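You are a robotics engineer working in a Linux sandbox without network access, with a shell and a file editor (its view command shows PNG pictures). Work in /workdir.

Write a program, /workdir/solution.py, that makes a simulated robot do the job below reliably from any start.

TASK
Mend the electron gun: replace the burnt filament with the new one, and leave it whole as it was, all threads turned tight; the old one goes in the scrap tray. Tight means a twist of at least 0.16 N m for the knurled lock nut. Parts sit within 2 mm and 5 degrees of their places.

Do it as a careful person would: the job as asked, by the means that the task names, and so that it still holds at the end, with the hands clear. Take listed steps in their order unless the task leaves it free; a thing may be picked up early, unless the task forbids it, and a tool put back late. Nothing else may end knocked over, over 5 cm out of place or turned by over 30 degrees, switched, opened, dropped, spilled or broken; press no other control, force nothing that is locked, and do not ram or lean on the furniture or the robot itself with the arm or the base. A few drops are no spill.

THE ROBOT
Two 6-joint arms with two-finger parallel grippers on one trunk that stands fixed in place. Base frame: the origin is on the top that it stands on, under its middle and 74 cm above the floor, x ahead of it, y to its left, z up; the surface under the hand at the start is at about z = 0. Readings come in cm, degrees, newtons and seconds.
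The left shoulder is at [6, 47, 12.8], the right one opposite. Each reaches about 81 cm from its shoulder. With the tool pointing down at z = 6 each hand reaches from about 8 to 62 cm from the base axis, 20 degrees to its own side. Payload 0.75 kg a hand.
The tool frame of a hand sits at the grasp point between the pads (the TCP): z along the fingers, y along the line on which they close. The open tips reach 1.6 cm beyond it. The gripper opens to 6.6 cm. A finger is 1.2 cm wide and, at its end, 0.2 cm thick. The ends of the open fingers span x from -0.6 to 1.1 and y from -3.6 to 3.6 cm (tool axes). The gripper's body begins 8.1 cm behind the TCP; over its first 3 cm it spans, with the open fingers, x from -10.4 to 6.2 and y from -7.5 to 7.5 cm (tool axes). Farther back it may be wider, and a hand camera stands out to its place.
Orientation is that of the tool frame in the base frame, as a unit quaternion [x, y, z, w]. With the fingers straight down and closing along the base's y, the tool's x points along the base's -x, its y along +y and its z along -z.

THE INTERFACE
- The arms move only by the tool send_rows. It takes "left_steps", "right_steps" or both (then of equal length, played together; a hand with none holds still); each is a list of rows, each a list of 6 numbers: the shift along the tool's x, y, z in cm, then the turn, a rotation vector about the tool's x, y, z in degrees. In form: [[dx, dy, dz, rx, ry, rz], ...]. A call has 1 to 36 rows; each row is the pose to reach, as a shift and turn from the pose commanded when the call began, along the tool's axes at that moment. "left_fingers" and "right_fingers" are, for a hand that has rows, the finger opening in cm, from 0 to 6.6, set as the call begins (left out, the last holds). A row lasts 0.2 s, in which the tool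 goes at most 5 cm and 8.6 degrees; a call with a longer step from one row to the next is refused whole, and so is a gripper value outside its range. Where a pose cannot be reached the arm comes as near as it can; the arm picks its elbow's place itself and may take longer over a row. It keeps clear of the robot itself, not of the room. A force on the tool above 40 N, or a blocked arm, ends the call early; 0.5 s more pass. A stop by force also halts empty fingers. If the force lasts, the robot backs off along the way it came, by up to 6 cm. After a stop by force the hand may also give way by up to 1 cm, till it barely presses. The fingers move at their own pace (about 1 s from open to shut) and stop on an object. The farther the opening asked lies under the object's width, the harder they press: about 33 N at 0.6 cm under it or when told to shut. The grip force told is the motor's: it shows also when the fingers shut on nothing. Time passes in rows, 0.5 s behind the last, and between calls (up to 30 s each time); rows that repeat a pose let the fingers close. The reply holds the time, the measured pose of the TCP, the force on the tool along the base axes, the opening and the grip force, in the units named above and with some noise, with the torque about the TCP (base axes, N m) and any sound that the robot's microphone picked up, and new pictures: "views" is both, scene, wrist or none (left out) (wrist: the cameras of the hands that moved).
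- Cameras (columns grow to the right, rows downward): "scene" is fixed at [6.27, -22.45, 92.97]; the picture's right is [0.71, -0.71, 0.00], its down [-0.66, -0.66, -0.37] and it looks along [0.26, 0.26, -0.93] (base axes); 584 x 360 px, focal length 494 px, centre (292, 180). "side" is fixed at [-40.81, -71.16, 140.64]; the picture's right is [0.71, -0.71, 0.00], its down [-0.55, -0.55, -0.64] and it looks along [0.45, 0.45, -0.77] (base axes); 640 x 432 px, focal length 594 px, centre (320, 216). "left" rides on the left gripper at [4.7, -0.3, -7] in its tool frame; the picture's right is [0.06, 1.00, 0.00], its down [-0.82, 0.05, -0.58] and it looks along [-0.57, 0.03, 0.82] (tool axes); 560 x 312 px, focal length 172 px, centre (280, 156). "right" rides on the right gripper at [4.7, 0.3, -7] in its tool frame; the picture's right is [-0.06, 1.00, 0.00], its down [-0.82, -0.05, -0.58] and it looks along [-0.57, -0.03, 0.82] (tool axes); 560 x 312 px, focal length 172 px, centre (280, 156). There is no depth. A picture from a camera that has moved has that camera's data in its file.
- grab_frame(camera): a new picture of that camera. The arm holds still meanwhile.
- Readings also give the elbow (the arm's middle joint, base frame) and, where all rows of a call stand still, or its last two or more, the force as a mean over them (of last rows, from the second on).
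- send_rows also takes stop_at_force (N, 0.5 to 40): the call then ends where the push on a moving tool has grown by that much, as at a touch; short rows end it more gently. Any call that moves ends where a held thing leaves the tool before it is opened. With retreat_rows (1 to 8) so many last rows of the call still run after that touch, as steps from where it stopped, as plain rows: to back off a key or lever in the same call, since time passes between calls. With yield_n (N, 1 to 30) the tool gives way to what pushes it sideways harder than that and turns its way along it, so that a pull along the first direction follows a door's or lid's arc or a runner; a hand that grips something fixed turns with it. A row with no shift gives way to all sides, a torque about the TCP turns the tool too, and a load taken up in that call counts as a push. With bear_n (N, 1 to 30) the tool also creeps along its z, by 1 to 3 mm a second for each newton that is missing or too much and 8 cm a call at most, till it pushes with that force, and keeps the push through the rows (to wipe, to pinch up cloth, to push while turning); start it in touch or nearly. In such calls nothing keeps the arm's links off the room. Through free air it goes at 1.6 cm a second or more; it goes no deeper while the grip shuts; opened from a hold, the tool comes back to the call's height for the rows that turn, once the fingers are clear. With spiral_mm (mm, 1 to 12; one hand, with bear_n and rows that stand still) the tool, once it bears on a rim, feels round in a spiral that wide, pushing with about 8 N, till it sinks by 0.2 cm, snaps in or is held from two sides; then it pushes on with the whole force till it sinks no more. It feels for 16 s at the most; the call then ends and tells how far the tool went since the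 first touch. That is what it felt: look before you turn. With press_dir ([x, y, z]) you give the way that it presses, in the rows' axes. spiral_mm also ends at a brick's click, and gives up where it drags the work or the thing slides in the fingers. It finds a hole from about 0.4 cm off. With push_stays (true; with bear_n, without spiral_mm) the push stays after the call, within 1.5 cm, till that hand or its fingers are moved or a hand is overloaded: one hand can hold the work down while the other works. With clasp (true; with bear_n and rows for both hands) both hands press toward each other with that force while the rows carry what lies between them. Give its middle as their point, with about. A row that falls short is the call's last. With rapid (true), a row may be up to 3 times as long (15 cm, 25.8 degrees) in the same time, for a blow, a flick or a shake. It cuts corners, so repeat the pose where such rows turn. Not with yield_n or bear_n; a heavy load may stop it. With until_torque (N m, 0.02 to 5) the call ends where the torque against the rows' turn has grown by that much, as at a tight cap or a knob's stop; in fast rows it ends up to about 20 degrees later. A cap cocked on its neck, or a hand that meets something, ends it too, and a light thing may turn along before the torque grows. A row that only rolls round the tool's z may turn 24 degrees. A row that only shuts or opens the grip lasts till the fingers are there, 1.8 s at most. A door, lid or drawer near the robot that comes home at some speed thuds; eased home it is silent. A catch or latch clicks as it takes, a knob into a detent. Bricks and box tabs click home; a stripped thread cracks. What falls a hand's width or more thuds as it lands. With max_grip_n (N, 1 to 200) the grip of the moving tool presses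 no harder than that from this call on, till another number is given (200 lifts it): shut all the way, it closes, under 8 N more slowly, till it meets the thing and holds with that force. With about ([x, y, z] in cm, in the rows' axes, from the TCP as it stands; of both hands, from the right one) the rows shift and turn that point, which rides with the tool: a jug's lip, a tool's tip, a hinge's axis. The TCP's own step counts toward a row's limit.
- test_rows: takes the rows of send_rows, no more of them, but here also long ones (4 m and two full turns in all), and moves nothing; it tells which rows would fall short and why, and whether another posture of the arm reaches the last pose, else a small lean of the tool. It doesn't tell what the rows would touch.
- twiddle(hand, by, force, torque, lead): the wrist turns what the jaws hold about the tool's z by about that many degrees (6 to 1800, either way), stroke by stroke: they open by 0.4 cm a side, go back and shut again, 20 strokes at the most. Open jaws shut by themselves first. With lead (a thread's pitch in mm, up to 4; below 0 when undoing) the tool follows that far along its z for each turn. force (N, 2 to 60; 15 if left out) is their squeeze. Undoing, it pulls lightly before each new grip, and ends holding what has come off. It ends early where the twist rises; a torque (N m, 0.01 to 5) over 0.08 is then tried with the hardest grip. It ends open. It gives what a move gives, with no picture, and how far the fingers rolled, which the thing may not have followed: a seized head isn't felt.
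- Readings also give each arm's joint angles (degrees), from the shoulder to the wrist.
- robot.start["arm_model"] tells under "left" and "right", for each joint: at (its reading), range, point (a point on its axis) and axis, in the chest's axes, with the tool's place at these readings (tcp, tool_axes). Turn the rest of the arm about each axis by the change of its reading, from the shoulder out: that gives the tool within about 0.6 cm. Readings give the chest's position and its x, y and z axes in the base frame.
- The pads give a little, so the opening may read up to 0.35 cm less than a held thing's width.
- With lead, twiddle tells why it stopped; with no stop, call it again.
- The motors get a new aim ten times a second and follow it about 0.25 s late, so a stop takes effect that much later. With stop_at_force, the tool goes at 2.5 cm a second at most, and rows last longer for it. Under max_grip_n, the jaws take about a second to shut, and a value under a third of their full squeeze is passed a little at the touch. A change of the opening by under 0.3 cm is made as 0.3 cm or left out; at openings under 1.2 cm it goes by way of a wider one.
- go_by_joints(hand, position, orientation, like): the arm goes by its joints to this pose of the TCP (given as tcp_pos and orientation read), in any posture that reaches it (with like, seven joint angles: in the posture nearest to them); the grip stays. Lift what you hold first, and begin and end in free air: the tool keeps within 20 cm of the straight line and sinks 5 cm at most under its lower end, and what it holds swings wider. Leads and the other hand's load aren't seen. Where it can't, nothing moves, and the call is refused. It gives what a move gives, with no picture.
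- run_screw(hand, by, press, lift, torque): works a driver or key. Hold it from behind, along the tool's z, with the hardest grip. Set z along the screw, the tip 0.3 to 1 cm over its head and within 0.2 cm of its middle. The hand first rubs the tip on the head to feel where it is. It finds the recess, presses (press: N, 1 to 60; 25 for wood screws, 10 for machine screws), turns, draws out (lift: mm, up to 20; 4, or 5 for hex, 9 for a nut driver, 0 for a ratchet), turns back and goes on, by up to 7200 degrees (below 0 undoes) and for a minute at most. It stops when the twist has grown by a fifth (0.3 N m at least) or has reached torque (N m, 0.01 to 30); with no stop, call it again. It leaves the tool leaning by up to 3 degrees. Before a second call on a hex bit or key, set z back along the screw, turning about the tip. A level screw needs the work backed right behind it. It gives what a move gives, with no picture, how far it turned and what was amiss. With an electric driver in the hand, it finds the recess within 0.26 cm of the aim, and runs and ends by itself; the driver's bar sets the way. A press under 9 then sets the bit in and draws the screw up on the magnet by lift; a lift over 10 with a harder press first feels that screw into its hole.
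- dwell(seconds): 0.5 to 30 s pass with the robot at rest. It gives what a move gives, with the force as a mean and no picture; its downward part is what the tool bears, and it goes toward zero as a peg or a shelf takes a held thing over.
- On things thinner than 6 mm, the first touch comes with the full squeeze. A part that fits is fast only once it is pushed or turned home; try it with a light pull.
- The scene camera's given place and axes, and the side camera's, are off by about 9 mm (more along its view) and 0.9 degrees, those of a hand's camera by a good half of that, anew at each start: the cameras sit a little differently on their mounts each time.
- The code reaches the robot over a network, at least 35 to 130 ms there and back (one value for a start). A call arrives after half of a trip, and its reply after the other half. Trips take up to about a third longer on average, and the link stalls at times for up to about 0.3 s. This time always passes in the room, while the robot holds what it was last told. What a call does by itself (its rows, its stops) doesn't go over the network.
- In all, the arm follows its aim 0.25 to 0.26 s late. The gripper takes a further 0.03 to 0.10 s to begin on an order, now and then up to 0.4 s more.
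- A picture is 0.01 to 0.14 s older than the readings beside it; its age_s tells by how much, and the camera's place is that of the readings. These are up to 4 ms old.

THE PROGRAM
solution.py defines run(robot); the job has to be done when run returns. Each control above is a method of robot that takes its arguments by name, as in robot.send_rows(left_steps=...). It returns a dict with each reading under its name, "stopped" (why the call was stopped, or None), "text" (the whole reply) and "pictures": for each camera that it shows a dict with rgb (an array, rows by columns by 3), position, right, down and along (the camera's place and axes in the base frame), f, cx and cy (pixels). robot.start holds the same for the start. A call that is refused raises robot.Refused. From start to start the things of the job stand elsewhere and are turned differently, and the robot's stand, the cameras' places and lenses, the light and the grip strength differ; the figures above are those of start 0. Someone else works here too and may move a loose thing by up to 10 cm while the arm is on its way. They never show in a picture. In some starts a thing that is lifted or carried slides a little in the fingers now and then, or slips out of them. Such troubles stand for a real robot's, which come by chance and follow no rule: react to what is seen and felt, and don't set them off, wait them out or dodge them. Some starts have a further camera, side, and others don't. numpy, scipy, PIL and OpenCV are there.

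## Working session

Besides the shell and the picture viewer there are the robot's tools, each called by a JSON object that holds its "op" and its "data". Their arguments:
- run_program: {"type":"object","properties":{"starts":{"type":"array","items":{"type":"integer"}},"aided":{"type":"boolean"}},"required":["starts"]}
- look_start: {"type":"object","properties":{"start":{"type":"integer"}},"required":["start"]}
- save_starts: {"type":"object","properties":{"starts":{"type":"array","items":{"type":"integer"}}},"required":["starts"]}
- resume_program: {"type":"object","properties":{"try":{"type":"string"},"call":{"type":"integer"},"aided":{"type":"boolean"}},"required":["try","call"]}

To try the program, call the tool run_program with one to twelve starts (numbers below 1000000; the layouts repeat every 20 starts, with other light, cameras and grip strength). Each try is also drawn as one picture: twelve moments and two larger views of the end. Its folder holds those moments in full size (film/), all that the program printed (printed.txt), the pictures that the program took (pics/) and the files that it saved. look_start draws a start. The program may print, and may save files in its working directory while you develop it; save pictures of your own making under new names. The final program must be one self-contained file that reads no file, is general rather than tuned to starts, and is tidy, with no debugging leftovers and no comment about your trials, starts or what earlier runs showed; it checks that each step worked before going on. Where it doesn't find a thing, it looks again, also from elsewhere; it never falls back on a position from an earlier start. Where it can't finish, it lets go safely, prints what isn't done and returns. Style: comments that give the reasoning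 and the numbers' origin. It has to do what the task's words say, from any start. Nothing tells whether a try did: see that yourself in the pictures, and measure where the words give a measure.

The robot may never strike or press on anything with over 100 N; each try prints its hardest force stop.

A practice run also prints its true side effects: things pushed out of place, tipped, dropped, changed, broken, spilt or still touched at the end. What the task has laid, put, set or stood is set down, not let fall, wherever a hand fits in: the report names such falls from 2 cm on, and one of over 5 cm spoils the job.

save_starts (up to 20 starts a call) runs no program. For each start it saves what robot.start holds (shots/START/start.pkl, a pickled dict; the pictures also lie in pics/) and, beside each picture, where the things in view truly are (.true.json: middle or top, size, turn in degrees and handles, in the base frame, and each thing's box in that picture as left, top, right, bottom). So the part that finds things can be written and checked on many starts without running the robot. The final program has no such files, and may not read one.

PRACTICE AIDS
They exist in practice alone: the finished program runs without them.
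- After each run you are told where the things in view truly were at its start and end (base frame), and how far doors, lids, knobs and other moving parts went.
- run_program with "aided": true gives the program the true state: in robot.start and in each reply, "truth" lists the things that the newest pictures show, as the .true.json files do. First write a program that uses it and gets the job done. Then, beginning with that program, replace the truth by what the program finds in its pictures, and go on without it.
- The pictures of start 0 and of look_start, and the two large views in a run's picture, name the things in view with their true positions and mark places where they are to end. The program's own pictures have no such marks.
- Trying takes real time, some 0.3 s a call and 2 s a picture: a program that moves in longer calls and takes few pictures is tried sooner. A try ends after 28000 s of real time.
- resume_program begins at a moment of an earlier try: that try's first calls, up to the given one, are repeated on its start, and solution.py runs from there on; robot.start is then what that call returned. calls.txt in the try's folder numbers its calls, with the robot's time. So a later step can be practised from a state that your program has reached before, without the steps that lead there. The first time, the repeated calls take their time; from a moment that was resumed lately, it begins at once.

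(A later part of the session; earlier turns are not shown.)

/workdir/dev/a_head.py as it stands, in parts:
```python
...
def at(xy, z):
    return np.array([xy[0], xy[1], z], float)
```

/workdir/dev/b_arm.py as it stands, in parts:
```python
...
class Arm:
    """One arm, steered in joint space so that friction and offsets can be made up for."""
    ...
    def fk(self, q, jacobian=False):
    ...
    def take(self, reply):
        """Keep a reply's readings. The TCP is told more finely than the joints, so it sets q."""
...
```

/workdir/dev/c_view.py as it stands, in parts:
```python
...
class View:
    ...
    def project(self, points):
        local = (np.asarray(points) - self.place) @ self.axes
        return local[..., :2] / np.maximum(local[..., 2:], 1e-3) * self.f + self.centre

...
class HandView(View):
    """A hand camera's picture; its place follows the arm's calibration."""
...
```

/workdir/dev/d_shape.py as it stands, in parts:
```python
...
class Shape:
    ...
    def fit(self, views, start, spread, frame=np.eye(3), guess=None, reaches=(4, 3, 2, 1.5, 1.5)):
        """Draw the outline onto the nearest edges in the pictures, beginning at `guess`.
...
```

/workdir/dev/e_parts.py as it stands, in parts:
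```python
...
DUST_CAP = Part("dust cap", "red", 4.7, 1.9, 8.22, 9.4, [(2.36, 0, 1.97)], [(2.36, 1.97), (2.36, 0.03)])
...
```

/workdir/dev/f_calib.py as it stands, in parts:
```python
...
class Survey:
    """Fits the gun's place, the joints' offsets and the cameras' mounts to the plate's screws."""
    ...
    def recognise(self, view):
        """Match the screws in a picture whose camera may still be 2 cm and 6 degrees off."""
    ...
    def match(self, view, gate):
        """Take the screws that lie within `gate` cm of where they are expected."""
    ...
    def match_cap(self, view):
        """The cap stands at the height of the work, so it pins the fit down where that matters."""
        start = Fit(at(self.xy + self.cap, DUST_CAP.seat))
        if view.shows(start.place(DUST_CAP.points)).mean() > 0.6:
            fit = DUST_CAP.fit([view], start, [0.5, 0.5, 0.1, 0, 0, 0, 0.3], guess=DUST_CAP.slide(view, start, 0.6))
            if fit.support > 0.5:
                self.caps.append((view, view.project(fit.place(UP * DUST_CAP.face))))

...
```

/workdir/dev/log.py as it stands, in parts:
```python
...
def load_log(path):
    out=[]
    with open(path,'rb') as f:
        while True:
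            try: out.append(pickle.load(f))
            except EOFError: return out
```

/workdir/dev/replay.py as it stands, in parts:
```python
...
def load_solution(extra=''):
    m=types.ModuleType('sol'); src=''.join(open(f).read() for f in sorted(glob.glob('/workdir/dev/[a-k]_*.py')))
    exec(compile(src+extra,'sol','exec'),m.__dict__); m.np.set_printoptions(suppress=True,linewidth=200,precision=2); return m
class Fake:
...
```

```bash
cd /workdir/dev; cat f_calib.py g_room.py
```

```text
# ------------------------------------------------------------------ the gun as a calibration target

SCREWS = np.array([[-3.8, -5.2], [-3.8, 5.2], [3.8, 5.2], [3.8, -5.2]])   # on the gun's plate
SCREW_Z, SCREW_RADIUS = 1.2, 0.48
CAP_TOP = 10.32


class Survey:
    """Fits the gun's place, the joints' offsets and the cameras' mounts to the plate's screws."""

    # Spread of the unknowns: six joint offsets (degrees), the mount's shift (cm) and turn.
    SPREAD = np.array([2.0] * 6 + [0.4] * 3 + [0.5] * 3)

    def __init__(self, xy):
        self.xy, self.yaw = np.array(xy[:2], float), 0.0
        self.sights = []        # (view, which screws, their pixels)
        self.caps = []          # (view, pixel of the middle of the dust cap's upper rim)
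        self.cap = np.zeros(2)  # how far the cap sits off the gun's axis
        self.touches = []       # (arm, joint readings) with the fingertips on the cap

    def screws(self):
        return at(self.xy, 0) + np.c_[SCREWS, [SCREW_Z] * 4] @ turn(UP * self.yaw).T

    def candidates(self, view):
        """The bright spots that are as large as a screw's head, and where they lie."""
        spots = bright_spots(view)
        points = view.on_level(spots[:, :2], SCREW_Z)
        slant = np.abs(view.ray(spots[:, :2])[:, 2]) / (view.ray(spots[:, :2]) @ view.axes[:, 2])
        size = np.sqrt(spots[:, 2] / np.pi / slant) / view.scale(points) / SCREW_RADIUS
        good = (size > 0.75) & (size < 1.45) & (np.linalg.norm(points[:, :2] - self.xy, axis=1) < 13)
        return spots[good, :2], points[good, :2]

    def recognise(self, view):
        """Match the screws in a picture whose camera may still be 2 cm and 6 degrees off."""
        pixels, points = self.candidates(view)
        first, best = not self.sights, None
        for count in (4, 3):
            for spots in itertools.permutations(range(len(points)), count):
                for which in itertools.combinations(range(4), count):
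                    seen, model = points[list(spots)] @ [1, 1j], SCREWS[list(which)] @ [1, 1j]
                    a, b = seen - seen.mean(), model - model.mean()
                    spin = np.vdot(b, a) / np.vdot(b, b)
                    middle = seen.mean() - spin * model.mean()
                    yaw = np.angle(spin, deg=True)
                    # The plate looks the same after half a turn: keep to one of the two.
                    if abs(wrap(yaw - self.yaw)) > (90 if first else 15) or not 0.8 < abs(spin) < 1.25:
                        continue
                    off, miss = abs(middle - self.xy @ [1, 1j]), np.abs(a - spin * b).max()
                    cost = miss + 0.05 * off + 0.3 * (4 - count)
                    if miss < 0.55 and off < 4.5 and (best is None or cost < best[0]):
                        best = cost, np.array(which), pixels[list(spots)], middle, yaw
        if best is None:
            return False
        if first:
            self.xy, self.yaw = np.array([best[3].real, best[3].imag]), best[4]
        self.sights.append((view, best[1], best[2]))
        return True

    def match(self, view, gate):
        """Take the screws that lie within `gate` cm of where they are expected."""
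        pixels, points = self.candidates(view)
        if len(points) == 0:
            return False
        apart = np.linalg.norm(self.screws()[:, None, :2] - points, axis=2)
        which = np.flatnonzero(apart.min(1) < gate)
        if len(which):
            self.sights.append((view, which, pixels[apart.argmin(1)[which]]))
        return len(which) > 0

    def match_cap(self, view):
        """The cap stands at the height of the work, so it pins the fit down where that matters."""
        start = Fit(at(self.xy + self.cap, DUST_CAP.seat))
        if view.shows(start.place(DUST_CAP.points)).mean() > 0.6:
            fit = DUST_CAP.fit([view], start, [0.5, 0.5, 0.1, 0, 0, 0, 0.3], guess=DUST_CAP.slide(view, start, 0.6))
            if fit.support > 0.5:
                self.caps.append((view, view.project(fit.place(UP * DUST_CAP.face))))

    def fit(self):
        """Solve for all unknowns; returns each screw sighting's miss in pixels."""
        arms = list(dict.fromkeys(view.arm for view, _, _ in self.sights))
        views = set(sight[0] for sight in self.sights + self.caps)

        def misses(x):
            self.xy, self.yaw, self.cap = x[:2].copy(), x[2], x[3:5].copy()
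            for arm, own in zip(arms, x[5:].reshape(-1, 12)):
                arm.offset, arm.mount_error = own[:6].copy(), own[6:].copy()
            for view in views:
                view.update()
            screws, cap = self.screws(), at(self.xy + self.cap, DUST_CAP.seat + DUST_CAP.face)
            out = [(view.project(screws[which]) - pixels).ravel() / 0.2 for view, which, pixels in self.sights]
            out += [(view.project(cap) - pixel) / 0.2 for view, pixel in self.caps]
            for arm, q in self.touches:
                p, R = arm.fk(q + arm.offset)
                out.append([(p[2] + TIP * R[2, 2] - CAP_TOP) / 0.02])
            return np.concatenate(out + [self.cap / 0.08, (x[5:].reshape(-1, 12) / self.SPREAD).ravel()])

        x = np.concatenate([self.xy, [self.yaw], self.cap] + [np.r_[a.offset, a.mount_error] for a in arms])
        x = least_squares(misses, x, loss="soft_l1", f_scale=2.0, max_nfev=25, ftol=1e-4).x
        count = sum(len(which) for _, which, _ in self.sights)
        return 0.2 * np.linalg.norm(misses(x)[:2 * count].reshape(-1, 2), axis=1)


def find_dust_cap(view):
    """The red cap: a red patch of its size with dark mat round it, unlike those on the leaflet."""
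    grey, best = view.rgb.min(2).astype(np.float32), None
    for pixels in patches(ndimage.binary_opening(colour_mask(view, "red")), 25):
        point = view.on_level(pixels.mean(0), CAP_TOP - 0.6)
        radius = np.sqrt(len(pixels) / np.pi) / view.scale(point)
        if not 1.7 < radius < 3.3 or np.linalg.norm(point[:2]) > 60:
            continue
        around = np.linspace(0, 2 * np.pi, 48, endpoint=False)
        ring = view.project(at(point, 0) + 9.5 * np.c_[np.cos(around), np.sin(around), 0 * around])
        paper = np.mean(view.sample(ring[None], grey)) / view.rgb[pixels[:, 1], pixels[:, 0], 0].mean()
        if best is None or paper < best[0]:
            best = paper, point[:2]
    return None if best is None else best[1]



# ------------------------------------------------------------------ the bench

PLATE_TOP, TRAY_FLOOR, TRAY_RIM = 1.0, 0.4, 2.6
GUN_RADIUS = 2.9        # of the ribbed insulator


class Room:
    """Where a hand has room: clear of the gun, of the camera's pole and of the leaflet."""

    CORNER = np.array([-20, -60])   # of a map with cells of 1 cm

    def __init__(self, scene, gun):
        self.gun, self.top = gun, CAP_TOP
        seen = find_dust_cap(scene)
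        if seen is not None and np.linalg.norm(seen - gun) < 5:
            scene.place = scene.place + at(gun - seen, 0)
        cells = np.dstack([*np.indices((110, 120)), np.zeros((110, 120))]) + at(self.CORNER, 0)
        paper = scene.sample(scene.project(cells), colour_mask(scene, "bright").astype(np.uint8))
        # Close the print, then drop all that is smaller than 9 cm. The bare table counts as paper.
        paper = cv2.morphologyEx(paper, cv2.MORPH_CLOSE, np.ones((3, 3)))
        paper = cv2.morphologyEx(paper, cv2.MORPH_OPEN, np.ones((9, 9))) > 0
        self.to_paper = ndimage.distance_transform_edt(~paper) - ndimage.distance_transform_edt(paper)

    def from_paper(self, points):
        cells = (np.atleast_2d(points)[:, :2] - self.CORNER).T
        return ndimage.map_coordinates(self.to_paper, cells, order=1, mode="nearest")

    def from_gun(self, points):
        return np.linalg.norm(np.asarray(points)[..., :2] - self.gun, axis=-1)

    def crowding(self, p, R, opening):
        """By how much the hand comes nearer than 1 cm to anything tall (sum of squares)."""
        # The fingers are wedges; the body's outline is rounded off at its corners.
        hand = [(x * (0.6 + 0.12 * h), y * (opening / 2 + 0.2 + 0.37 * h), TIP - h)
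                for h in (0, 2, 4, 6) for x in (-1, 1) for y in (-1, 1)]
        hand += [(x, side * y, -8.1) for x, y in ((6.2, 3), (2.5, 7.5), (-4, 7.5), (-10.4, 4)) for side in (-1, 0, 1)]
        points = p + np.array(hand) @ R.T
        z = points[:, 2]
        gaps = [np.maximum(self.from_gun(points) - GUN_RADIUS, z - self.top + 0.5),
                np.linalg.norm(points[:, :2], axis=1) - np.where(z < 4, 5.5, 2.0),
                self.from_paper(points) + 0.3 * z]      # the leaflet leans back by 20 degrees
        return np.sum(np.maximum(1 - np.array(gaps), 0) ** 2)

    def sightings(self, view, part):
        """The places where a patch of the part's colour and size shows, the likeliest first."""
        z, found = part.foot + part.face, []
        mask = colour_mask(view, part.colour)
        if part.colour in ("bright", "brown"):
            mask = ndimage.binary_opening(ndimage.binary_closing(mask), iterations=2)
        for pixels in patches(mask, 15):
            points = view.on_level(pixels, z)[:, :2].astype(np.float32)
            xy, radius = cv2.minEnclosingCircle(points)
            size, roundness = radius / part.radius, cv2.contourArea(cv2.convexHull(points)) / (np.pi * radius ** 2)
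            if (0.65 < size < 1.6 and roundness > 0.45 and self.from_paper(xy)[0] > -3
                    and self.from_gun(xy) > GUN_RADIUS + 0.5 and 6 < np.linalg.norm(xy) < 60):
                found.append((abs(np.log(size / 1.05)) + 1 - roundness, xy))
        return [np.array(xy) for _, xy in sorted(found)]


def clutter(views, points):
    """The share of the points at which no picture shows bare mat (of those that show at all)."""
    shown, bare = np.zeros((2, len(points)), bool)
    for view in views:
        high, low = view.smooth.max(2), view.smooth.min(2)
        thing = (colour_mask(view, "bright") | (high - low > 0.25 * high + 12)).astype(np.uint8)
        shows = view.shows(points)
        shown |= shows
        bare |= shows & (view.sample(view.project(points)[None], thing)[0] == 0)
    return np.sum(shown & ~bare) / max(shown.sum(), 1)


def find_tray(view):
    """The middle of the yellow tray (12 by 8.5 cm), or of as much of it as shows."""
    best = None
    for pixels in patches(ndimage.binary_closing(colour_mask(view, "brass"), iterations=2), 150):
        xy, sides, _ = cv2.minAreaRect(view.on_level(pixels, TRAY_RIM - 0.5)[:, :2].astype(np.float32))
        misfit = abs(max(sides) - 12) + abs(min(sides) - 8.5)
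        if misfit < 7 and max(sides) > 7.5 and np.linalg.norm(xy) < 65 and (best is None or misfit < best[0]):
            best = misfit, np.array(xy)
    return None if best is None else best[1]


def locate(part, views, xy, floors, tilts, reach):
    """The part's pose near xy: tries each height and, in six directions, each tilt."""
    fits = []
    for z, tilt in itertools.product(floors, tilts):
        for way in circle(6 if tilt else 1):
            R = turn(way * tilt)
            start = Fit(at(xy, z + part.face) - R @ UP * part.face, R)
            start = part.plain.slide(views[-1], start, reach)
            fits.append(part.plain.fit(views, start, [0.5, 0.5, 0.5, 12, 12, 0, 0.3]))
    return max(fits, key=lambda fit: fit.support)


def has_colour(part, views, fit):
    ring = fit.place(circle(24) * 0.85 * part.radius + UP * part.face)
    shares = [view.sample(view.project(ring)[None], colour_mask(view, part.colour).astype(np.uint8)).mean()
              for view in views]
    return max(shares) > 0.4
```

```bash
cd /workdir/dev; cat h_job.py k_run.py y_dbg.py
```

```text
# ------------------------------------------------------------------ the job

PITCH = 0.1             # of the nut's thread, in cm
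THREAD = 0.45           # the nut's travel on the thread
STROKE = 210            # degrees of one turn of the wrist


class Job:
    def __init__(self, robot):
        self.robot = robot
        self.right, self.left = Arm(robot, "right"), Arm(robot, "left")
        self.room = self.survey = None
        self.places = {}        # where each loose part was last put or seen
        self.held = None        # (arm, part, its pose in the tool's frame)
        self.resting = set()

    # -------------------------------------------------------------- getting about

    def scene(self):
        for arm in (self.right, self.left):
            self.rest(arm)
        return View(self.robot.grab_frame(camera="scene")["pictures"]["scene"])

    def rest(self, arm):
        """Send an arm to its own side, out of the other's way and out of the scene camera's."""
        if arm not in self.resting:
            here = arm.pose[0]
            if here[2] < 16:
                arm.move(at(here, 17))
            arm.move([22, -38 * arm.sign, 25], upright(0))
            self.resting.add(arm)

    def travel(self, arm, p, R, fingers=None):
        """Go to a pose, over the gun and over the loose things (4 cm at most) if it is far."""
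        self.rest(self.left if arm is self.right else self.right)
        self.resting.discard(arm)
        here = arm.pose[0]
        if np.linalg.norm((p - here)[:2]) > 9:
            hanging = 2.7 if self.held else TIP
            passes_gun = self.room.from_gun(np.linspace(here, p, 30)).min() < 10
            level = hanging + 1.5 + (self.room.top if passes_gun else 4)
            if here[2] < level - 0.3:
                arm.move(at(here, level))
            if p[2] < level - 0.3:
                arm.move(at(p, level), R, fingers=fingers)
        arm.move(p, R, fingers=fingers)

    def arm_for(self, xy, favour=0.0):
        """The arm whose shoulder is nearer, with `favour` cm in favour of the right one."""
        right, left = (np.linalg.norm(xy[:2] - arm.points[1, :2]) for arm in (self.right, self.left))
        return self.right if right < left or right < min(left + favour, 55) else self.left

    def best_yaw(self, arm, p, opening, cost=lambda R: 0.0):
        """The turn of the upright hand at p that has most room and costs least."""
        options = []
        for yaw in np.arange(-180, 180, 10):
            R = upright(yaw)
            q = arm.solve(p, R, arm.zero)
            if q is not None and abs(q[5]) < 160:
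                options.append((self.room.crowding(p, R, opening) + cost(R) + (yaw / 300) ** 2, yaw))
        if not options:
            raise Trouble(f"the {arm.side} arm cannot reach {np.round(p, 1)}")
        return min(options)[1]

    # -------------------------------------------------------------- calibration

    def calibrate(self):
        """Find the gun, and learn from it where the hands and their cameras truly are."""
        xy = find_dust_cap(self.scene())
        if xy is None and "side" in self.robot.start["pictures"]:
            xy = find_dust_cap(View(self.robot.grab_frame(camera="side")["pictures"]["side"]))
        for x, y in itertools.product((25, 15), (-8, 5)):
            if xy is None:
                self.resting.discard(self.right)
                self.right.move([x, y, 25], upright(0))
                xy = find_dust_cap(self.right.look())
        if xy is None:
            raise Trouble("the gun was not found")
        self.survey = survey = Survey(xy)
        # Shifts from the gun's foot, and turns about z, y and x. The turns tell the camera's
        # mount from the joints; the first poses stay high, as the arm may still be 2 cm off.
        poses = [((-1, 0, 19), 0, 0, 0), ((-2, 0, 15), 0, 0, 0), ((0, 0, 13.5), 60, 0, 0),
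                 ((0, 0, 13), 125, 0, 0), ((0, 0, 14), 30, 0, -15), ((0, 0, 13), -85, 0, 0),
                 ((-1, 0, 15), 0, 15, 0), ((-3, 0, 14), 0, -15, 0), ((-1, -9, 13), 0, 0, 0),
                 ((-3, -11, 8), 0, 0, 0), ((-3, -10, 15), 0, 0, 0), ((2, 0, 13), 0, 0, 0)]
        for arm in (self.left, self.right):
            self.rest(self.left if arm is self.right else self.right)
            self.resting.discard(arm)
            seen = 0
            for shift, yaw, pitch, roll in poses:
                R = turn(UP * yaw * arm.sign) @ turn([0, pitch, 0]) @ turn([roll * arm.sign, 0, 0]) @ DOWN
                arm.move(at(survey.xy, 0) + np.multiply(shift, [1, arm.sign, 1]), R, fingers=OPEN)
                view = arm.look()
                if survey.match(view, 0.7) if seen >= 3 else survey.recognise(view):
                    seen += 1
                    if seen <= 4:
                        survey.fit()
            for view in [sight[0] for sight in survey.sights if sight[0].arm is arm]:
                survey.match_cap(view)
            misses = survey.fit()
            if seen < 6 or np.median(misses) > 0.6:
                raise Trouble(f"the {arm.side} hand's pictures do not fit the gun's plate")
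            # A light touch on the dust cap tells the height of the fingertips.
            above = at(survey.xy, CAP_TOP + TIP + 0.8)
            arm.move(above + UP * 2, upright(0), fingers=2.0)
            arm.approach(above, upright(0), tries=1)
            if arm.lower(above[2] - 1.6, step=0.15):
                note('touch', arm.pose[0][2] - TIP - CAP_TOP, arm.force[2])  #D
                survey.touches.append((arm, arm.q.copy()))
                survey.fit()
            arm.move(above + UP * 2, fingers=OPEN)
            note('calib', arm.side, seen, len(survey.caps), np.median(misses), misses.max(), survey.xy, survey.cap, survey.yaw, arm.offset, arm.mount_error)  #D
        self.room = Room(self.scene(), survey.xy)

    # -------------------------------------------------------------- looking

    def look_at_gun(self, arm):
        """Two pictures of the gun's top: one aslant, one from straight above."""
        views, R = [], upright(0)
        for ahead in (-0.5, 4.0):
            self.travel(arm, at(self.room.gun + [ahead, 0], self.room.top + TIP + 1.0), R, OPEN)
            tag('gun')  #D
            views.append(arm.look())
        return views

    def on_gun(self, part, views):
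        """The part's pose if it lies on top of the gun, straight or not."""
        fit = locate(part, views, self.room.gun, [part.seat, part.seat + 0.5], [0], 0.6)
        note('on gun?', part.name, fit.p - at(self.room.gun, part.seat), fit.tilt, fit.support, has_colour(part, views, fit))  #D
        return fit if fit.support > 0.45 and has_colour(part, views, fit) else None

    def examine(self, arm, part, xy):
        """Look closely at a place; the part's pose and the pictures if it lies there."""
        R = upright(self.best_yaw(arm, at(xy, 6.5), OPEN))
        views = []
        for ahead, aside in ((3, -4), (3, 4), (-0.5, 0)):
            p = at(xy, 6.5) + R @ [-ahead, aside, 0]
            if self.room.from_gun(xy) < 15:
                p[2] = self.room.top + TIP + 1.0
            if arm.solve(p, R) is not None and (aside == 0 or self.room.crowding(p, R, OPEN) < 1):
                self.travel(arm, p, R, OPEN)
                tag('examine ' + part.name)  #D
                views.append(arm.look())
        if not views:
            return None
        # A filament stands on its two pins, or has fallen over by 33 degrees onto its rim.
        fit = locate(part, views, xy, [part.foot, part.foot + PLATE_TOP], [0, 33] if part.foot else [0], 1.5)
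        note('examined', part.name, fit.p, fit.tilt, fit.support, has_colour(part, views, fit))  #D
        if fit.support < 0.45 or not has_colour(part, views, fit):
            return None
        if fit.tilt < 8:
            # It stands upright, and so on the mat or on the plate if it is near their height.
            floor = fit.p[2] - part.foot
            floor = next((z for z in (0, PLATE_TOP) if abs(floor - z) < 0.3), floor)
            fit = part.plain.fit(views, Fit(at(fit.p, floor + part.foot)), [0.5, 0.5, 0.03, 0, 0, 0, 0.3])
        return fit, views

    def vantages(self):
        """Pictures of the whole bench: from the scene camera, then from both hands."""
        yield self.scene()
        for x, y, yaw in ((-6, -7, 0), (5, -14, 60), (-6, 8, 0), (5, 14, -60), (4, -2, 120), (-4, 3, -120)):
            p = at(self.room.gun + [x, y], 20)
            arm = self.arm_for(p)
            self.travel(arm, p, upright(yaw), OPEN)
            tag('vantage')  #D
            yield arm.look()

    def candidates(self, part):
        if part in self.places:
            yield self.places.pop(part)
        for view in self.vantages():
            yield from self.room.sightings(view, part)[:3]

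    def find(self, part):
        """Search for a loose part; gives the arm that is to take it, its pose and its pictures."""
        tried = []
        for xy in self.candidates(part):
            arm = self.arm_for(xy, 0 if part.foot else 20)
            if any(np.linalg.norm(xy - other) < 1.2 for other in tried) or arm.solve(at(xy, 6.5), DOWN, arm.zero) is None:
                continue
            tried.append(xy)
            found = self.examine(arm, part, xy)
            if found:
                self.places[part] = found[0].p[:2]
                return (arm, *found)
        raise Trouble(f"the {part.name} was not found")

    # -------------------------------------------------------------- taking and setting down

    def grasp(self, arm, part, fit, yaw):
        """Shut the fingers on a part, after a last look that it is still there."""
        R, opening = upright(yaw), part.width + 1.4
        bite = part.face + TIP - part.grip      # how far the fingertips pass the part's face

        def grip_point():
            return fit.place(UP * part.face / 2) + UP * (part.grip - part.face / 2)

        self.travel(arm, grip_point() + UP * (bite + part.height - part.face + 0.8), R, opening)
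        tag('pre ' + part.name)  #D
        view = arm.look()
        before = fit.p  #D
        fit = part.plain.fit([view], fit, [0.5, 0.5, 0.02, 0.5, 0.5, 0, 0.3], guess=part.plain.slide(view, fit, 0.7))
        note('pre', part.name, fit.p - before, fit.support)  #D
        if fit.support < 0.4:
            raise Trouble(f"the {part.name} is no longer where it was")
        if part.foot:
            fit, clear = part.spin([view], fit)
            note('spin', fit.yaw, clear)  #D
        arm.approach(grip_point() + UP * bite, R, within=0.05, tries=3)
        arm.shift(-UP * (arm.pose[0][2] - grip_point()[2]))
        miss = arm.pose[0] - grip_point()  #D
        arm.fingers(0)
        # The pads give, so the opening reads up to 0.35 cm under the part's width.
        if not -0.4 < arm.width - part.width < 0.25:
            arm.fingers(opening)
            arm.move(arm.pose[0] + UP * (bite + 2), step=0.6)
            raise Trouble(f"the fingers missed the {part.name}")
        tag('shut ' + part.name)  #D
        view = arm.look()
        # The pads have centred the part between them; its height is still known.
        start = Fit(fit.p - view.tool[:, 1] * ((fit.place(UP * part.face / 2) - view.tcp) @ view.tool[:, 1]), fit.R, fit.swell)
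        fit = part.fit([view], start, [0.2, 0.1, 0.02, 0.5, 1.0, 5 * part.foot, 0.3], view.tool)
        self.held = arm, part, fit.within(view.tcp, view.tool)
        note('gripped', part.name, 'miss', miss, 'w', arm.width, 'in hand', self.held[2].p, angles(self.held[2].R @ DOWN), fit.swell, fit.support)  #D

    def lift(self, arm, by):
        """Straight up, slowly enough not to drag along what the part sat on."""
        p, R = arm.pose
        arm.move(p + UP * by, R, step=0.5)
        note('lifted', arm.pose[0] - p)  #D

    def release(self, by):
        arm, part, _ = self.held
        arm.relax()
        arm.fingers(arm.width + 1.1)
        self.held = None
        self.lift(arm, by)

    def check_hold(self, view):
        """Measure anew how the part lies in the fingers, as it may have slid."""
        arm, part, hold = self.held
        before = hold.carried(view.tcp, view.tool)
        fit = part.fit([view], before, [0.2, 0.1, 0.02, 0.3, 0.7, 5 * part.foot, 0.3], view.tool)
        if fit.support < 0.75 * hold.support or np.linalg.norm(fit.p - before.p) > 0.06:
            note('SLID?', (fit.p - before.p) @ view.tool, fit.support, hold.support)  #D
            guesses = [part.slide(view, before.moved(np.r_[0, 0, z, 0, tilt, 0, 0], view.tool), 0.6)
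                       for z in (0, 0.4) for tilt in (0, -10, 10)]
            fit = max((part.fit([view], before, [0.4, 0.1, 0.4, 1, 8, 8 * part.foot, 0.12], view.tool, guess)
                       for guess in guesses), key=lambda fit: fit.support)
        hold = fit.within(view.tcp, view.tool)
        note('hold', hold.p, angles(hold.R @ DOWN), hold.swell, hold.support)  #D
        self.held = arm, part, hold
        return hold

    def fetch(self, part):
        """Find a loose part and lift it."""
        arm, fit, views = self.find(part)
        middle, opening = fit.place(UP * part.face / 2), part.width + 1.4
        prints = np.array([(x, side * (opening / 2 + y), 0) for x in (-0.7, 0, 0.7) for y in (0, 0.6) for side in (-1, 1)])

        def cost(R):
            # A fallen filament is taken along the line that it fell about, leaning to the camera.
            lean = fit.R[:, 2] @ R
            return 6 * clutter(views, middle + prints @ R.T) + 40 * lean[1] ** 2 - lean[0]

        self.grasp(arm, part, fit, self.best_yaw(arm, middle + UP * (part.grip - part.face / 2), opening, cost))
        del self.places[part]
        self.lift(arm, 3.5)

    def set_down(self, xy, floor, R):
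        arm, part, hold = self.held
        p = at(xy, floor + part.foot) - R @ hold.p
        self.travel(arm, p + UP * 3, R)
        arm.approach(p + UP * 0.7, R, tries=1)
        borne = arm.lower(p[2] - 0.5)
        note('set', part.name, borne, arm.pose[0] - p, arm.force)  #D
        self.places[part] = (arm.pose[0] + R @ hold.p)[:2]
        self.release(4)

    def park(self):
        """Stand the held part on free mat beside the gun."""
        arm, part, _ = self.held
        gun, R = self.room.gun, upright(0)
        spots = [gun + [x, -y * arm.sign] for x in np.arange(-12, 9, 1.5) for y in np.arange(13, 32, 1.5)]
        spots = [xy for xy in spots if self.room.crowding(at(xy, part.grip), R, OPEN) == 0
                 and all(np.linalg.norm(xy - other) > 7.4 for other in self.places.values())]
        spots.sort(key=lambda xy: np.linalg.norm(xy - gun - [-1, -10 * arm.sign]))
        around = np.vstack([circle(int(6 * r)) * r * [0.8, 1, 1] for r in np.arange(0.5, 5, 0.6)]) + UP
        while spots:
            xy = spots[0]
            self.travel(arm, at(xy + [3, 0], 13), R)
            tag('park ' + part.name)  #D
            view = arm.look()
            self.check_hold(view)
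            if clutter([view], at(xy, 0) + around * [1, 1, 1] - [0.5, 0, 0]) < 0.015:
                return self.set_down(xy, 0, R)
            note('spot taken', xy)  #D
            spots = [other for other in spots if np.linalg.norm(other - xy) > 4]
        raise Trouble(f"there is no free place for the {part.name}")

    def scrap(self, xy):
        """Set the burnt filament down in the tray, which was last seen at xy."""
        arm = self.held[0]
        for _ in range(4):
            R = upright(self.best_yaw(arm, at(xy, TRAY_FLOOR + PIN + OLD.grip), 4))
            self.travel(arm, at(xy, 15) - R[:, 0] * 1.5, R)
            tag('tray')  #D
            view = arm.look()
            seen = find_tray(view)
            note('tray', xy, seen)  #D
            if seen is None:
                break
            xy, near = seen, np.linalg.norm(seen - xy) < 2
            if near:
                self.check_hold(view)
                return self.set_down(xy, TRAY_FLOOR, R)
        raise Trouble("the scrap tray was not found")

    # -------------------------------------------------------------- the nut

    def unscrew(self):
        """Turn the held nut till a light pull lifts it."""
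        arm = self.held[0]
        for stroke in range(16):
            arm.relax()
            arm.roll(STROKE, rise=PITCH * STROKE / 360, step=7 if stroke == 0 else 12)
            aim, (p, R) = arm.aim, arm.pose
            arm.move(p + UP * 0.35, R, step=0.2)
            note('unscrew', stroke, p - at(self.room.gun, 0), arm.pose[0][2] - p[2], arm.force, arm.torque[2])  #D
            if arm.pose[0][2] - p[2] > 0.15:
                return
            arm.relax()
            arm.fingers(OPEN)
            arm.roll(-STROKE, step=20)
            arm.fingers(0)
        raise Trouble("the lock nut does not come off")

    def tighten(self):
        arm = self.held[0]
        for stroke in range(16):
            if stroke < 6:
                arm.roll(-STROKE, rise=-PITCH * STROKE / 360)
            else:
                for k in range(STROKE // 5):  #D
                    arm.roll(-5, rise=-PITCH * 5 / 360, step=2.5)  #D
                    print(arm.torque[2], end=' ')  #D
                    if arm.torque[2] > 0.6:  #D
                        print(arm.reply['text'][-200:]); return  #D
            note('tighten', stroke, arm.pose[0] - at(self.room.gun, 0), arm.force, arm.torque[2])  #D
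            arm.relax()
            arm.fingers(OPEN)
            arm.roll(STROKE, step=20)
            arm.fingers(0)
        raise Trouble("the lock nut does not get tight")

    # -------------------------------------------------------------- on and off the gun

    def take_off(self, part, arm, views):
        fit = self.on_gun(part, views)
        if fit is None:
            raise Trouble(f"the {part.name} is not on the gun")
        if fit.tilt < 5 and abs(fit.p[2] - part.seat) < 0.3:
            fit = Fit(at(fit.p, part.seat))
        self.grasp(arm, part, fit, 15 * arm.sign - STROKE / 2 if part is NUT else 0)
        if part is NUT:
            self.unscrew()
        self.lift(arm, self.room.top + 0.8 - part.seat + part.foot)

    def put_on(self, under):
        """Lower the held part into its place; `under` is what it goes onto."""
        arm, part, hold = self.held
        gun, yaw = self.room.gun, 15 * arm.sign + STROKE / 2 if part is NUT else 0
        seat = part.seat + (THREAD if part is NUT else 0)
        target = Fit(at(gun, POST_TOP if under is POST else under.seat), turn(UP * (self.survey.yaw + 90)))

        def axes():
            # The tool's axes that bring the part upright; a filament's pins fit either way round.
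            R = turn(UP * target.yaw) @ hold.R.T
            spin = yaw - heading(R)
            return turn(UP * (180 * round(spin / 180) if part.foot else spin)) @ R

        if part.foot:
            yaw = 25 * arm.sign
        offsets = [(0, 0), (0, 0)] + [0.13 * way[:2] for way in circle(4)] + [0.25 * way[:2] for way in circle(6)]
        for offset in offsets:
            R = axes()
            self.travel(arm, at(gun, self.room.top + part.foot + 1.2) - R @ hold.p - 4 * unit(R[:, 0] * [1, 1, 0]), R)
            tag('sight ' + part.name)  #D
            view = arm.look()
            hold = self.check_hold(view)
            seen = under.fit([view], target, [0.15, 0.15, 0.02, 0, 0, 5, 0.3])
            note('target', seen.p - at(gun, target.p[2]), seen.yaw, seen.support)  #D
            xy = seen.p[:2] if seen.support > 0.45 else gun
            if under is POST and seen.support > 0.45:
                target = Fit(target.p, seen.R)
            R = axes()
            p = at(xy + offset, seat) - R @ hold.p
            self.travel(arm, p + UP * (self.room.top + part.foot + 1.2 - seat), R)
            miss = arm.approach(p + UP * (max(part.mouth, self.room.top - 0.4) - seat + 0.4), R)
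            borne = arm.lower(p[2] - 0.25)
            note('lowered', part.name, miss, borne, arm.pose[0] - p, arm.force)  #D
            if arm.pose[0][2] - p[2] < 0.2:
                return
            self.lift(arm, self.room.top + part.foot + 1.2 - seat - (arm.pose[0][2] - p[2]))
        raise Trouble(f"the {part.name} does not go into its place")

    def mend(self):
        self.calibrate()
        for part, top in ((DUST_CAP, 9.7), (NUT, 9.7), (GRID_CAP, 9.4), (COLLAR, 9.4)):
            self.take_off(part, self.right, self.look_at_gun(self.right))
            self.room.top = top
            self.park()
            T(self, part)  #D
        tray = next((xy for xy in map(find_tray, self.vantages()) if xy is not None), None)
        if tray is None:
            raise Trouble("the scrap tray was not found")
        arm = self.arm_for(tray)
        self.take_off(OLD, arm, self.look_at_gun(arm))
        self.room.top = POST_TOP
        self.scrap(tray)
        for part, under, top in ((NEW, POST, 9.4), (COLLAR, POST, 9.4), (GRID_CAP, COLLAR, 9.7), (NUT, GRID_CAP, 9.7), (DUST_CAP, GRID_CAP, CAP_TOP)):
            self.fetch(part)
            arm = self.held[0]
            self.put_on(under)
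            if part is NUT:
                self.tighten()
            self.room.top = top
            self.release(top + TIP + 1 - arm.pose[0][2])
            self.on_gun(part, self.look_at_gun(arm))
            T(self, part)  #D
        self.scene()


def run(robot):
    robot = Logged(robot)  #D
    Job(robot).mend()

ROBOT=[None]; _old_init=Job.__init__
def _init(s,robot): ROBOT[0]=robot; ROBOT.append(s); _old_init(s,robot)
Job.__init__=_init
def _f(a):
    if isinstance(a,(float,np.floating)): return '%.2f'%a
    if isinstance(a,np.ndarray): return '['+' '.join('%.2f'%v for v in a.ravel())+']'
    return str(a)
def note(*a):
    print('%d:'%ROBOT[0].n,*map(_f,a))
    if a[0]=='calib':
        j=ROBOT[1]; pickle.dump(dict(xy=j.survey.xy,yaw=j.survey.yaw,arms={A.side:(A.offset,A.mount_error) for A in(j.left,j.right)}),open('state.pkl','wb'))
def tag(t): ROBOT[0].tag=t
def T(job,part):
    for t in ROBOT[0].truth.values():
        if t['name'].split()[-1] in('cap','nut','collar','spacer','filament') and abs(t['centre'][2])>4: print('     T',t['name'],t['centre'],t.get('yaw'),t.get('tilt'),end=';')
    if ROBOT[0].truth: print()
```

```bash
cd /workdir; cat dev/log.py dev/replay.py dev/tags.py dev/mont.py dev/x_dev.py; ls runs | tail -5; ls runs/016* | head -30
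```

```text
import pickle, time as _time
class Logged:
    def __init__(s, robot):
        s._r=robot; s.start=robot.start; s.Refused=robot.Refused; s.f=open('log.pkl','wb'); s.n=0; s.tag=''; s.truth={}
        pickle.dump(('start',{},robot.start,''),s.f); s.f.flush()
    def __getattr__(s,name):
        fn=getattr(s._r,name)
        def call(**kw):
            rep=fn(**kw); s.n+=1
            if name=='grab_frame': s.truth={t['name']:t for t in rep.get('truth',[])}
            pickle.dump((name,kw,rep,s.tag),s.f); s.f.flush()
            return rep
        return call
def load_log(path):
    out=[]
    with open(path,'rb') as f:
        while True:
            try: out.append(pickle.load(f))
            except EOFError: return out
import sys,glob,types; sys.path.insert(0,'/workdir/dev')
from log import *
def load_solution(extra=''):
    m=types.ModuleType('sol'); src=''.join(open(f).read() for f in sorted(glob.glob('/workdir/dev/[a-k]_*.py')))
    exec(compile(src+extra,'sol','exec'),m.__dict__); m.np.set_printoptions(suppress=True,linewidth=200,precision=2); return m
class Fake:
    def __init__(s,start): s.start=start
def views_of(S,run,pat='',root=None,cal=None):
    import re
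    log=load_log(f'/workdir/runs/{run}/log.pkl'); st=pickle.load(open(f'/workdir/runs/{cal or run}/state.pkl','rb'))
    start=pickle.load(open('/workdir/runs/'+(root or st.get('root',run))+'/log.pkl','rb'))[2]
    arms={s:S.Arm(Fake(start),s) for s in('left','right')}
    if 'offset' in st: arms['right'].offset=st['offset']; arms['right'].mount_error=st['mount_error']
    for s,(o,m) in st.get('arms',{}).items(): arms[s].offset=o; arms[s].mount_error=m
    out=[]
    for n,kw,rep,t in log:
        for a in arms.values():
            if a.side+'_tcp_pos' in rep and a.side+'_joint angles' in rep: a.take(rep)
        if n=='grab_frame' and kw['camera'] in arms and re.search(pat,t):
            v=S.HandView(rep['pictures'][kw['camera']],arms[kw['camera']]); v.tag=t; v.truth=rep.get('truth'); out.append(v)
    return out
def draw(S,v,items,half=65,k=4,centre=None):
    import cv2,numpy as np
    c=(v.project(items[0][1].p+S.UP) if centre is None else np.array(centre)).round().astype(int)
    M=np.array([[k,0,-k*(c[0]-half)],[0,k,-k*(c[1]-half)]],float)
    im=cv2.warpAffine(v.rgb,M,(2*half*k,2*half*k),flags=cv2.INTER_CUBIC)
    for (shape,fit),col in zip(items,[(0,255,0),(255,0,255),(0,128,255),(255,255,0)]*9):
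        P=shape.outline(v,fit)[1] if hasattr(shape,'outline') else v.project(fit.place(shape))
        for p in P: cv2.circle(im,tuple((((p-c+half)*k)*16).round().astype(int).tolist()),14,col,-1,cv2.LINE_AA,4)
    return im
import sys;sys.path.insert(0,'/workdir/dev');from mont import *; from log import *
def tagged(run,pat):
    import re
    return [(t,rep['pictures'][kw['camera']]['rgb']) for n,kw,rep,t in load_log(f'/workdir/runs/{run}/log.pkl') if n=='grab_frame' and re.search(pat,t)]
if __name__=='__main__':
    T=tagged(sys.argv[1],sys.argv[2]); crop=eval(sys.argv[3]) if len(sys.argv)>3 else (180,20,380,240)
    mont([x[1] for x in T],'/tmp/m.png',int(sys.argv[4]) if len(sys.argv)>4 else 4,float(sys.argv[5]) if len(sys.argv)>5 else 2,crop,labels=[x[0] for x in T])
import sys,glob
from PIL import Image, ImageDraw
def mont(files,out,cols=3,scale=1,crop=None,rot=0,labels=None):
    ims=[]
    for k,f in enumerate(files):
        i=Image.open(f).convert('RGB') if isinstance(f,str) else Image.fromarray(f)
        if crop: i=i.crop(crop)
        if rot: i=i.rotate(rot,expand=True)
        if scale!=1: i=i.resize((int(i.width*scale),int(i.height*scale)),Image.BICUBIC)
        ImageDraw.Draw(i).text((2,2),labels[k] if labels else (f.split('/')[-1] if isinstance(f,str) else str(k)),fill=(0,255,0))
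        ims.append(i)
    w=max(i.width for i in ims);h=max(i.height for i in ims)
    W=Image.new('RGB',(w*min(cols,len(ims)),h*((len(ims)+cols-1)//cols)))
    for j,i in enumerate(ims): W.paste(i,((j%cols)*w,(j//cols)*h))
    W.save(out)
def plot(series,out='/tmp/m.png',w=1200,h=130,names=None):
    import numpy as np
    W=Image.new('RGB',(w,h*len(series)),'white'); d=ImageDraw.Draw(W)
    for k,s in enumerate(series):
        s=np.array(s,float); s=s[:,None] if s.ndim==1 else s; lo,hi=np.nanmin(s),np.nanmax(s)+1e-9
        for c,col in zip(s.T,('blue','red','green','orange','black','purple')):
            pts=[(40+i*(w-50)/max(1,len(c)-1),k*h+8+(hi-v)/(hi-lo)*(h-16)) for i,v in enumerate(c)]
            d.line(pts,fill=col)
            for x,y in pts: d.ellipse((x-1.5,y-1.5,x+1.5,y+1.5),fill=col)
        d.text((0,k*h+2),'%.2f'%hi,fill='black'); d.text((0,k*h+h-14),'%.2f'%lo,fill='black'); d.line((0,k*h,w,k*h),fill='grey')
        if names: d.text((0,k*h+h/2),names[k],fill='black')
    W.save(out)
np.set_printoptions(suppress=True,linewidth=200,precision=2)
def truth(robot,cam='scene',names=None):
    r=robot.grab_frame(camera=cam)
    for t in r.get('truth',[]):
        if t['name'] not in('scrap','leaflet','scrap tray','filament holder','curing box door') and (names is None or any(n in t['name'] for n in names)):
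            print('   T',t['name'],t.get('centre'),t.get('size'),t.get('yaw'),t.get('tilt'),t.get('foot_top_z'))
def sh(A,tag=''):
    p,R=A.pose; print(tag,p,'tilt',angles(R@upright(np.degrees(np.arctan2(-R[1,0],-R[0,0]))).T)[:2],'f',A.force,'tq',A.torque,'w',A.width,A.reply[A.side+'_grip_force'],[l for l in A.reply['text'].split('\n') if not l.startswith(('left_','right_','chest','t:','left joints','right joints'))])
def calibrate(A,sv):
    g=at(sv.xy,0); sg=1 if A.side=='right' else -1
    poses=[((-1,0,19),0,0,0),((-2,0,14),0,0,0),((0,0,13.5),60*sg,0,0),((0,0,13.5),120*sg,0,0),((0,0,14),30*sg,0,-15*sg),((0,0,13.5),-50*sg,0,0),((-1,0,15),0,15,0),((-3,0,14),0,-15,0),((-1,-8*sg,13),0,0,0),((-3,-10*sg,8),0,0,0),((-3,-10*sg,15),0,0,0)]
    for k,(d,yaw,pit,rol) in enumerate(poses):
        A.move(at(sv.xy,0)+d,turn(UP*yaw)@turn([0,pit,0])@turn([rol,0,0])@DOWN); v=A.look()
        ok=sv.recognise(v) if k<3 else sv.match(v,.7)
        if ok and k in(0,1,2,3,5): sv.fit()
    e=sv.fit(); print('calib',A.side,len(e),np.median(e),e.max(),sv.xy,sv.yaw,A.offset,A.mount_error)
def touch(A,sv,xy):
    A.move(at(xy,8),upright(0),fingers=2.0); A.approach(at(xy,TIP+.7),upright(0),tries=1); A.shift(-UP*.15); f0=A.force[2]
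    for i in range(12):
        A.shift(-UP*.15)
        if A.force[2]-f0>4: break
    print('touch',A.pose[0][2]-TIP,f0,A.force[2]); sv.touches.append((A,A.q.copy(),0.0)); A.move(at(xy,6)); e=sv.fit(); print(np.median(e),A.offset,A.mount_error)
def down(A,tag,limit=4,n=14,d=.15):
    f0=A.force[2]; out=[]
    for i in range(n):
        A.shift(-UP*d); out.append((round(A.pose[0][2],2),A.force[2]))
        if i==0: f0=max(f0,A.force[2])
        if A.force[2]-f0>limit: break
    print(tag,np.array(out).tolist())
def around(A,xy,z,tag,robot):
    robot.tag=tag
    for yaw,pit,dist in((0,0,3),(60,-35,4),(90,-50,4)):
        R=turn(UP*yaw)@turn([0,pit,0])@DOWN
        A.move(at(xy,z)-R[:,2]*dist-R[:,0]*(1.5 if pit else 0)+UP*(1 if pit else 0),R); A.look()
    A.move(at(xy,z+7)+[0,-5,0],upright(0)); robot.tag=''
def save(robot,A,sv):
    pickle.dump(dict(xy=sv.xy,yaw=sv.yaw,offset=A.offset,mount_error=A.mount_error,bias=A.bias,trim=A.trim,aim=A.aim),open('state.pkl','wb'))
def restore(robot,run):
    log=load_log(f'/workdir/runs/{run}/log.pkl'); st=pickle.load(open(f'/workdir/runs/{run}/state.pkl','rb'))
    now=robot.start; robot.start=pickle.load(open('/workdir/runs/'+st.get('root',run)+'/log.pkl','rb'))[2]
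    A=Arm(robot,'right')
    for k in('offset','mount_error','bias','trim','aim'): setattr(A,k,st[k])
    A.take(now); sv=Survey(st['xy']); sv.yaw=st['yaw']; sv.root=st.get('root',run); return A,sv
def save(robot,A,sv):
    d=dict(xy=sv.xy,yaw=sv.yaw,offset=A.offset,mount_error=A.mount_error,bias=A.bias,trim=A.trim,aim=A.aim)
    if hasattr(sv,'root'): d['root']=sv.root
    pickle.dump(d,open('state.pkl','wb'))
def park(A,robot,s,z,name):
    R=upright(0); robot.tag='held '+name; A.look(); truth(robot,'right',[name]); robot.tag=''
    A.move(at(s,15),R); A.approach(at(s,z+.6),R,tries=1); down(A,'set'); A.fingers(6.6); A.move(at(s,6),R); robot.tag='parked '+name; A.look(); truth(robot,'right',[name]); robot.tag=''; A.move(at(s,16),R)
012_start0
013_start0
014_start0
015_start0
016_start0
calls.txt
film
film.png
log.pkl
pics
printed.txt
solution.py
state.pkl
```

```bash
cd /workdir; d=$(ls -d runs/016*); ls $d; find $d -name printed.txt | xargs cat | cut -c1-260 | head -70
```

```text
calls.txt
film
film.png
log.pkl
pics
printed.txt
solution.py
state.pkl
37: touch -0.08 9.50
38: calib left 12 9 0.23 0.63 [21.77 -0.31] [0.07 -0.00] -0.04 [-0.00 0.30 -0.02 -0.14 3.16 -1.28] [-0.46 -0.43 0.66 0.17 0.27 0.13]
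73: touch 0.13 9.00
74: calib right 10 16 0.30 1.36 [22.40 -0.31] [0.03 0.10] 0.56 [0.69 0.10 -0.12 -0.79 0.40 0.84] [-0.01 -0.24 0.24 -0.20 0.58 0.08]
82: on gun? dust cap [0.04 0.15 -0.05] 0.80 0.93 True
84: pre dust cap [-0.00 -0.02 0.00] 0.87
90: gripped dust cap miss [0.01 0.01 0.04] w 4.61 in hand [-0.00 -0.11 1.78] [-0.08 -0.18 -0.15] -0.07 0.87
91: lifted [0.06 0.05 2.73]
95: hold [-0.01 -0.11 1.78] [-0.18 -0.33 -0.15] -0.12 0.86
101: set dust cap True [-0.01 0.07 -0.00] [0.80 0.40 7.40]
104: lifted [-0.01 0.06 4.13]
     T grid cap [23.0, -0.4, 8.5] -90.0 0;     T dust cap [24.3, -13.5, 12.3] -90.0 0;     T knurled lock nut [23.0, -0.5, 7.3] -90.0 0;
110: on gun? lock nut [0.01 -0.09 0.10] 0.27 0.60 True
112: pre lock nut [0.00 0.03 0.01] 0.66
118: gripped lock nut miss [-0.00 -0.01 -0.02] w 5.33 in hand [0.12 -0.10 1.87] [0.28 -0.60 -89.82] -0.56 0.54
121: unscrew 0 [0.06 0.01 8.36] 0.01 [-2.60 -8.40 -15.30] 0.11
128: unscrew 1 [0.08 -0.02 8.43] 0.00 [-1.40 -2.40 -10.40] 0.13
135: unscrew 2 [-0.02 0.17 8.51] 0.01 [0.00 0.70 -8.30] 0.10
142: unscrew 3 [0.09 -0.01 8.56] 0.03 [-1.20 -3.60 -13.10] 0.17
149: unscrew 4 [-0.04 0.20 8.71] 0.01 [0.60 0.20 -13.80] 0.12
156: unscrew 5 [0.12 -0.10 8.87] 0.02 [-0.60 -3.10 -17.90] 0.07
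163: unscrew 6 [0.06 0.01 9.11] 0.41 [-0.20 2.50 -4.40] 0.06
164: lifted [-0.16 -0.42 3.73]
168: SLID? [0.10 0.05 0.01] 0.43 0.54
168: hold [0.09 -0.10 2.27] [1.46 -1.65 -89.81] -0.41 0.87
168: spot taken [28.40 -13.31]
170: hold [0.08 -0.10 2.27] [1.69 -1.75 -89.81] -0.25 0.89
170: spot taken [13.40 -13.31]
172: hold [0.08 -0.10 2.27] [1.87 -2.01 -89.81] -0.22 0.91
172: spot taken [26.90 -17.81]
174: hold [0.08 -0.10 2.27] [1.85 -1.91 -89.81] -0.23 0.89
174: spot taken [14.90 -17.81]
176: hold [0.08 -0.10 2.27] [1.91 -1.90 -89.81] -0.28 0.94
176: spot taken [20.90 -20.81]
178: hold [0.08 -0.10 2.27] [2.00 -1.87 -89.81] -0.28 0.93
178: spot taken [10.40 -16.31]
180: hold [0.07 -0.10 2.27] [2.03 -1.98 -89.81] -0.26 0.93
180: spot taken [25.40 -22.31]
182: hold [0.08 -0.10 2.27] [2.08 -1.84 -89.81] -0.29 0.94
182: spot taken [16.40 -22.31]
184: hold [0.07 -0.10 2.27] [2.07 -1.99 -89.81] -0.17 0.91
184: spot taken [29.90 -20.81]
186: hold [0.08 -0.10 2.27] [2.11 -1.89 -89.81] -0.28 0.93
186: spot taken [11.90 -20.81]
188: hold [0.08 -0.10 2.27] [2.19 -1.87 -89.81] -0.31 0.94
188: spot taken [20.90 -25.31]
190: hold [0.08 -0.10 2.27] [2.23 -2.04 -89.81] -0.25 0.91
190: spot taken [28.40 -25.31]
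192: hold [0.08 -0.10 2.27] [2.09 -1.76 -89.81] -0.32 0.94
192: spot taken [13.40 -25.31]
194: SLID? [0.06 -0.01 0.01] 0.46 0.94
194: hold [0.12 -0.10 2.49] [0.11 -0.30 -89.82] -0.22 0.96
194: spot taken [23.90 -28.31]
196: hold [0.12 -0.10 2.49] [0.11 -0.23 -89.82] -0.18 0.98
196: spot taken [17.90 -28.31]
198: hold [0.12 -0.10 2.49] [0.16 -0.30 -89.82] -0.14 0.96
198: spot taken [28.40 -29.81]
200: hold [0.12 -0.10 2.50] [0.14 -0.20 -89.82] -0.15 0.96
200: spot taken [20.90 -31.31]
202: hold [0.12 -0.10 2.49] [0.19 -0.12 -89.82] -0.23 0.94
202: spot taken [13.40 -29.81]
Traceback (most recent call last):
  File "solution.py", line 1234, in run
    Job(robot).mend()
    ~~~~~~~~~~~~~~~^^
  File "solution.py", line 1210, in mend
```

```bash
cd /workdir; cat > /tmp/a1.py <<'E'
import sys; sys.path.insert(0,'/workdir/dev')
from replay import *
S=load_solution(); np=S.np
log=load_log('/workdir/runs/016_start0/log.pkl')
start=log[0][2]
print([ (t['name'],t['centre']) for t in start['truth']])
for side in ('left','right'):
  for usecap in (0,1):
    arm=S.Arm(Fake(start),side); sv=S.Survey([23,-.5]); seen=0; views=[]
    for k,(n,kw,rep,t) in enumerate(log[:75]):
        if side+'_joint angles' in rep: arm.take(rep)
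        if n=='grab_frame' and kw['camera']==side:
            v=S.HandView(rep['pictures'][side],arm)
            if sv.match(v,.7) if seen>=3 else sv.recognise(v):
                seen+=1
                if seen<=4: sv.fit()
        if k==(37 if side=='left' else 73): tq=arm.q.copy()
    e=sv.fit()
    if usecap:
        for s in list(sv.sights): sv.match_cap(s[0])
        e=sv.fit()
    z0=arm.fk(tq+arm.offset)[0][2]-S.TIP-S.CAP_TOP
    sv.touches.append((arm,tq)); e=sv.fit()
    print(side,usecap,seen,len(e),len(sv.caps),'med %.2f max %.2f touch %.2f'%(np.median(e),e.max(),z0),sv.xy,sv.cap,round(sv.yaw,2),arm.offset,arm.mount_error)
    if usecap: print('  cap res',np.array([v.project(S.at(sv.xy+sv.cap,S.DUST_CAP.seat+S.DUST_CAP.face))-p for v,p in sv.caps]).T)
E
python3 /tmp/a1.py
```

```text
Traceback (most recent call last):
  File "/tmp/a1.py", line 6, in <module>
    print([ (t['name'],t['centre']) for t in start['truth']])
                       ~^^^^^^^^^^
KeyError: 'centre'
```

```bash
cd /workdir; sed -i "s/^print(\[ (t\['name'\].*/print([(t['name'],t.get('centre')) for t in start['truth']])/" /tmp/a1.py; python3 /tmp/a1.py
```

```text
[('new filament', [31.5, -6.7, 1.5]), ('dust cap', [23.0, -0.5, 9.3]), ('knurled lock nut', [23.0, -0.5, 7.3]), ('scrap', None), ('leaflet', [55.2, -6.0, 13.3]), ('filament holder', [24.0, 13.5, 0.8]), ('scrap tray', [36.1, 7.0, 1.3])]
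left 0 12 40 0 med 0.22 max 0.68 touch -0.10 [21.75 -0.33] [0. 0.] -0.06 [ 0.    0.28 -0.01 -0.1   3.11 -1.29] [-0.44 -0.45  0.67  0.11  0.22  0.13]
left 1 12 40 9 med 0.21 max 0.76 touch -0.09 [21.77 -0.31] [ 0.07 -0.01] -0.05 [-0.    0.31 -0.02 -0.14  3.14 -1.29] [-0.47 -0.43  0.65  0.16  0.29  0.13]
  cap res [[-0.16  0.05  0.12 -0.06 -0.22  0.14  0.24  0.34 -0.22]
 [-0.07  0.15  0.13  0.03 -0.38 -0.08  0.12  0.13  0.13]]
right 0 10 34 0 med 0.13 max 1.24 touch 0.03 [22.97 -0.67] [-0.  0.] -0.32 [-0.    0.18 -0.14 -0.82  0.63  1.05] [ 0.06 -0.16  0.23  0.02  0.35  0.09]
right 1 10 34 7 med 0.13 max 1.23 touch -0.00 [22.99 -0.67] [0.01 0.23] -0.29 [ 0.01  0.19 -0.15 -0.87  0.61  1.03] [ 0.01 -0.17  0.21  0.02  0.5   0.08]
  cap res [[-0.12 -0.09  0.05 -0.11  0.02  0.13 -0.03]
 [-0.1   0.02  0.03  0.04  0.08 -0.07  0.13]]
```

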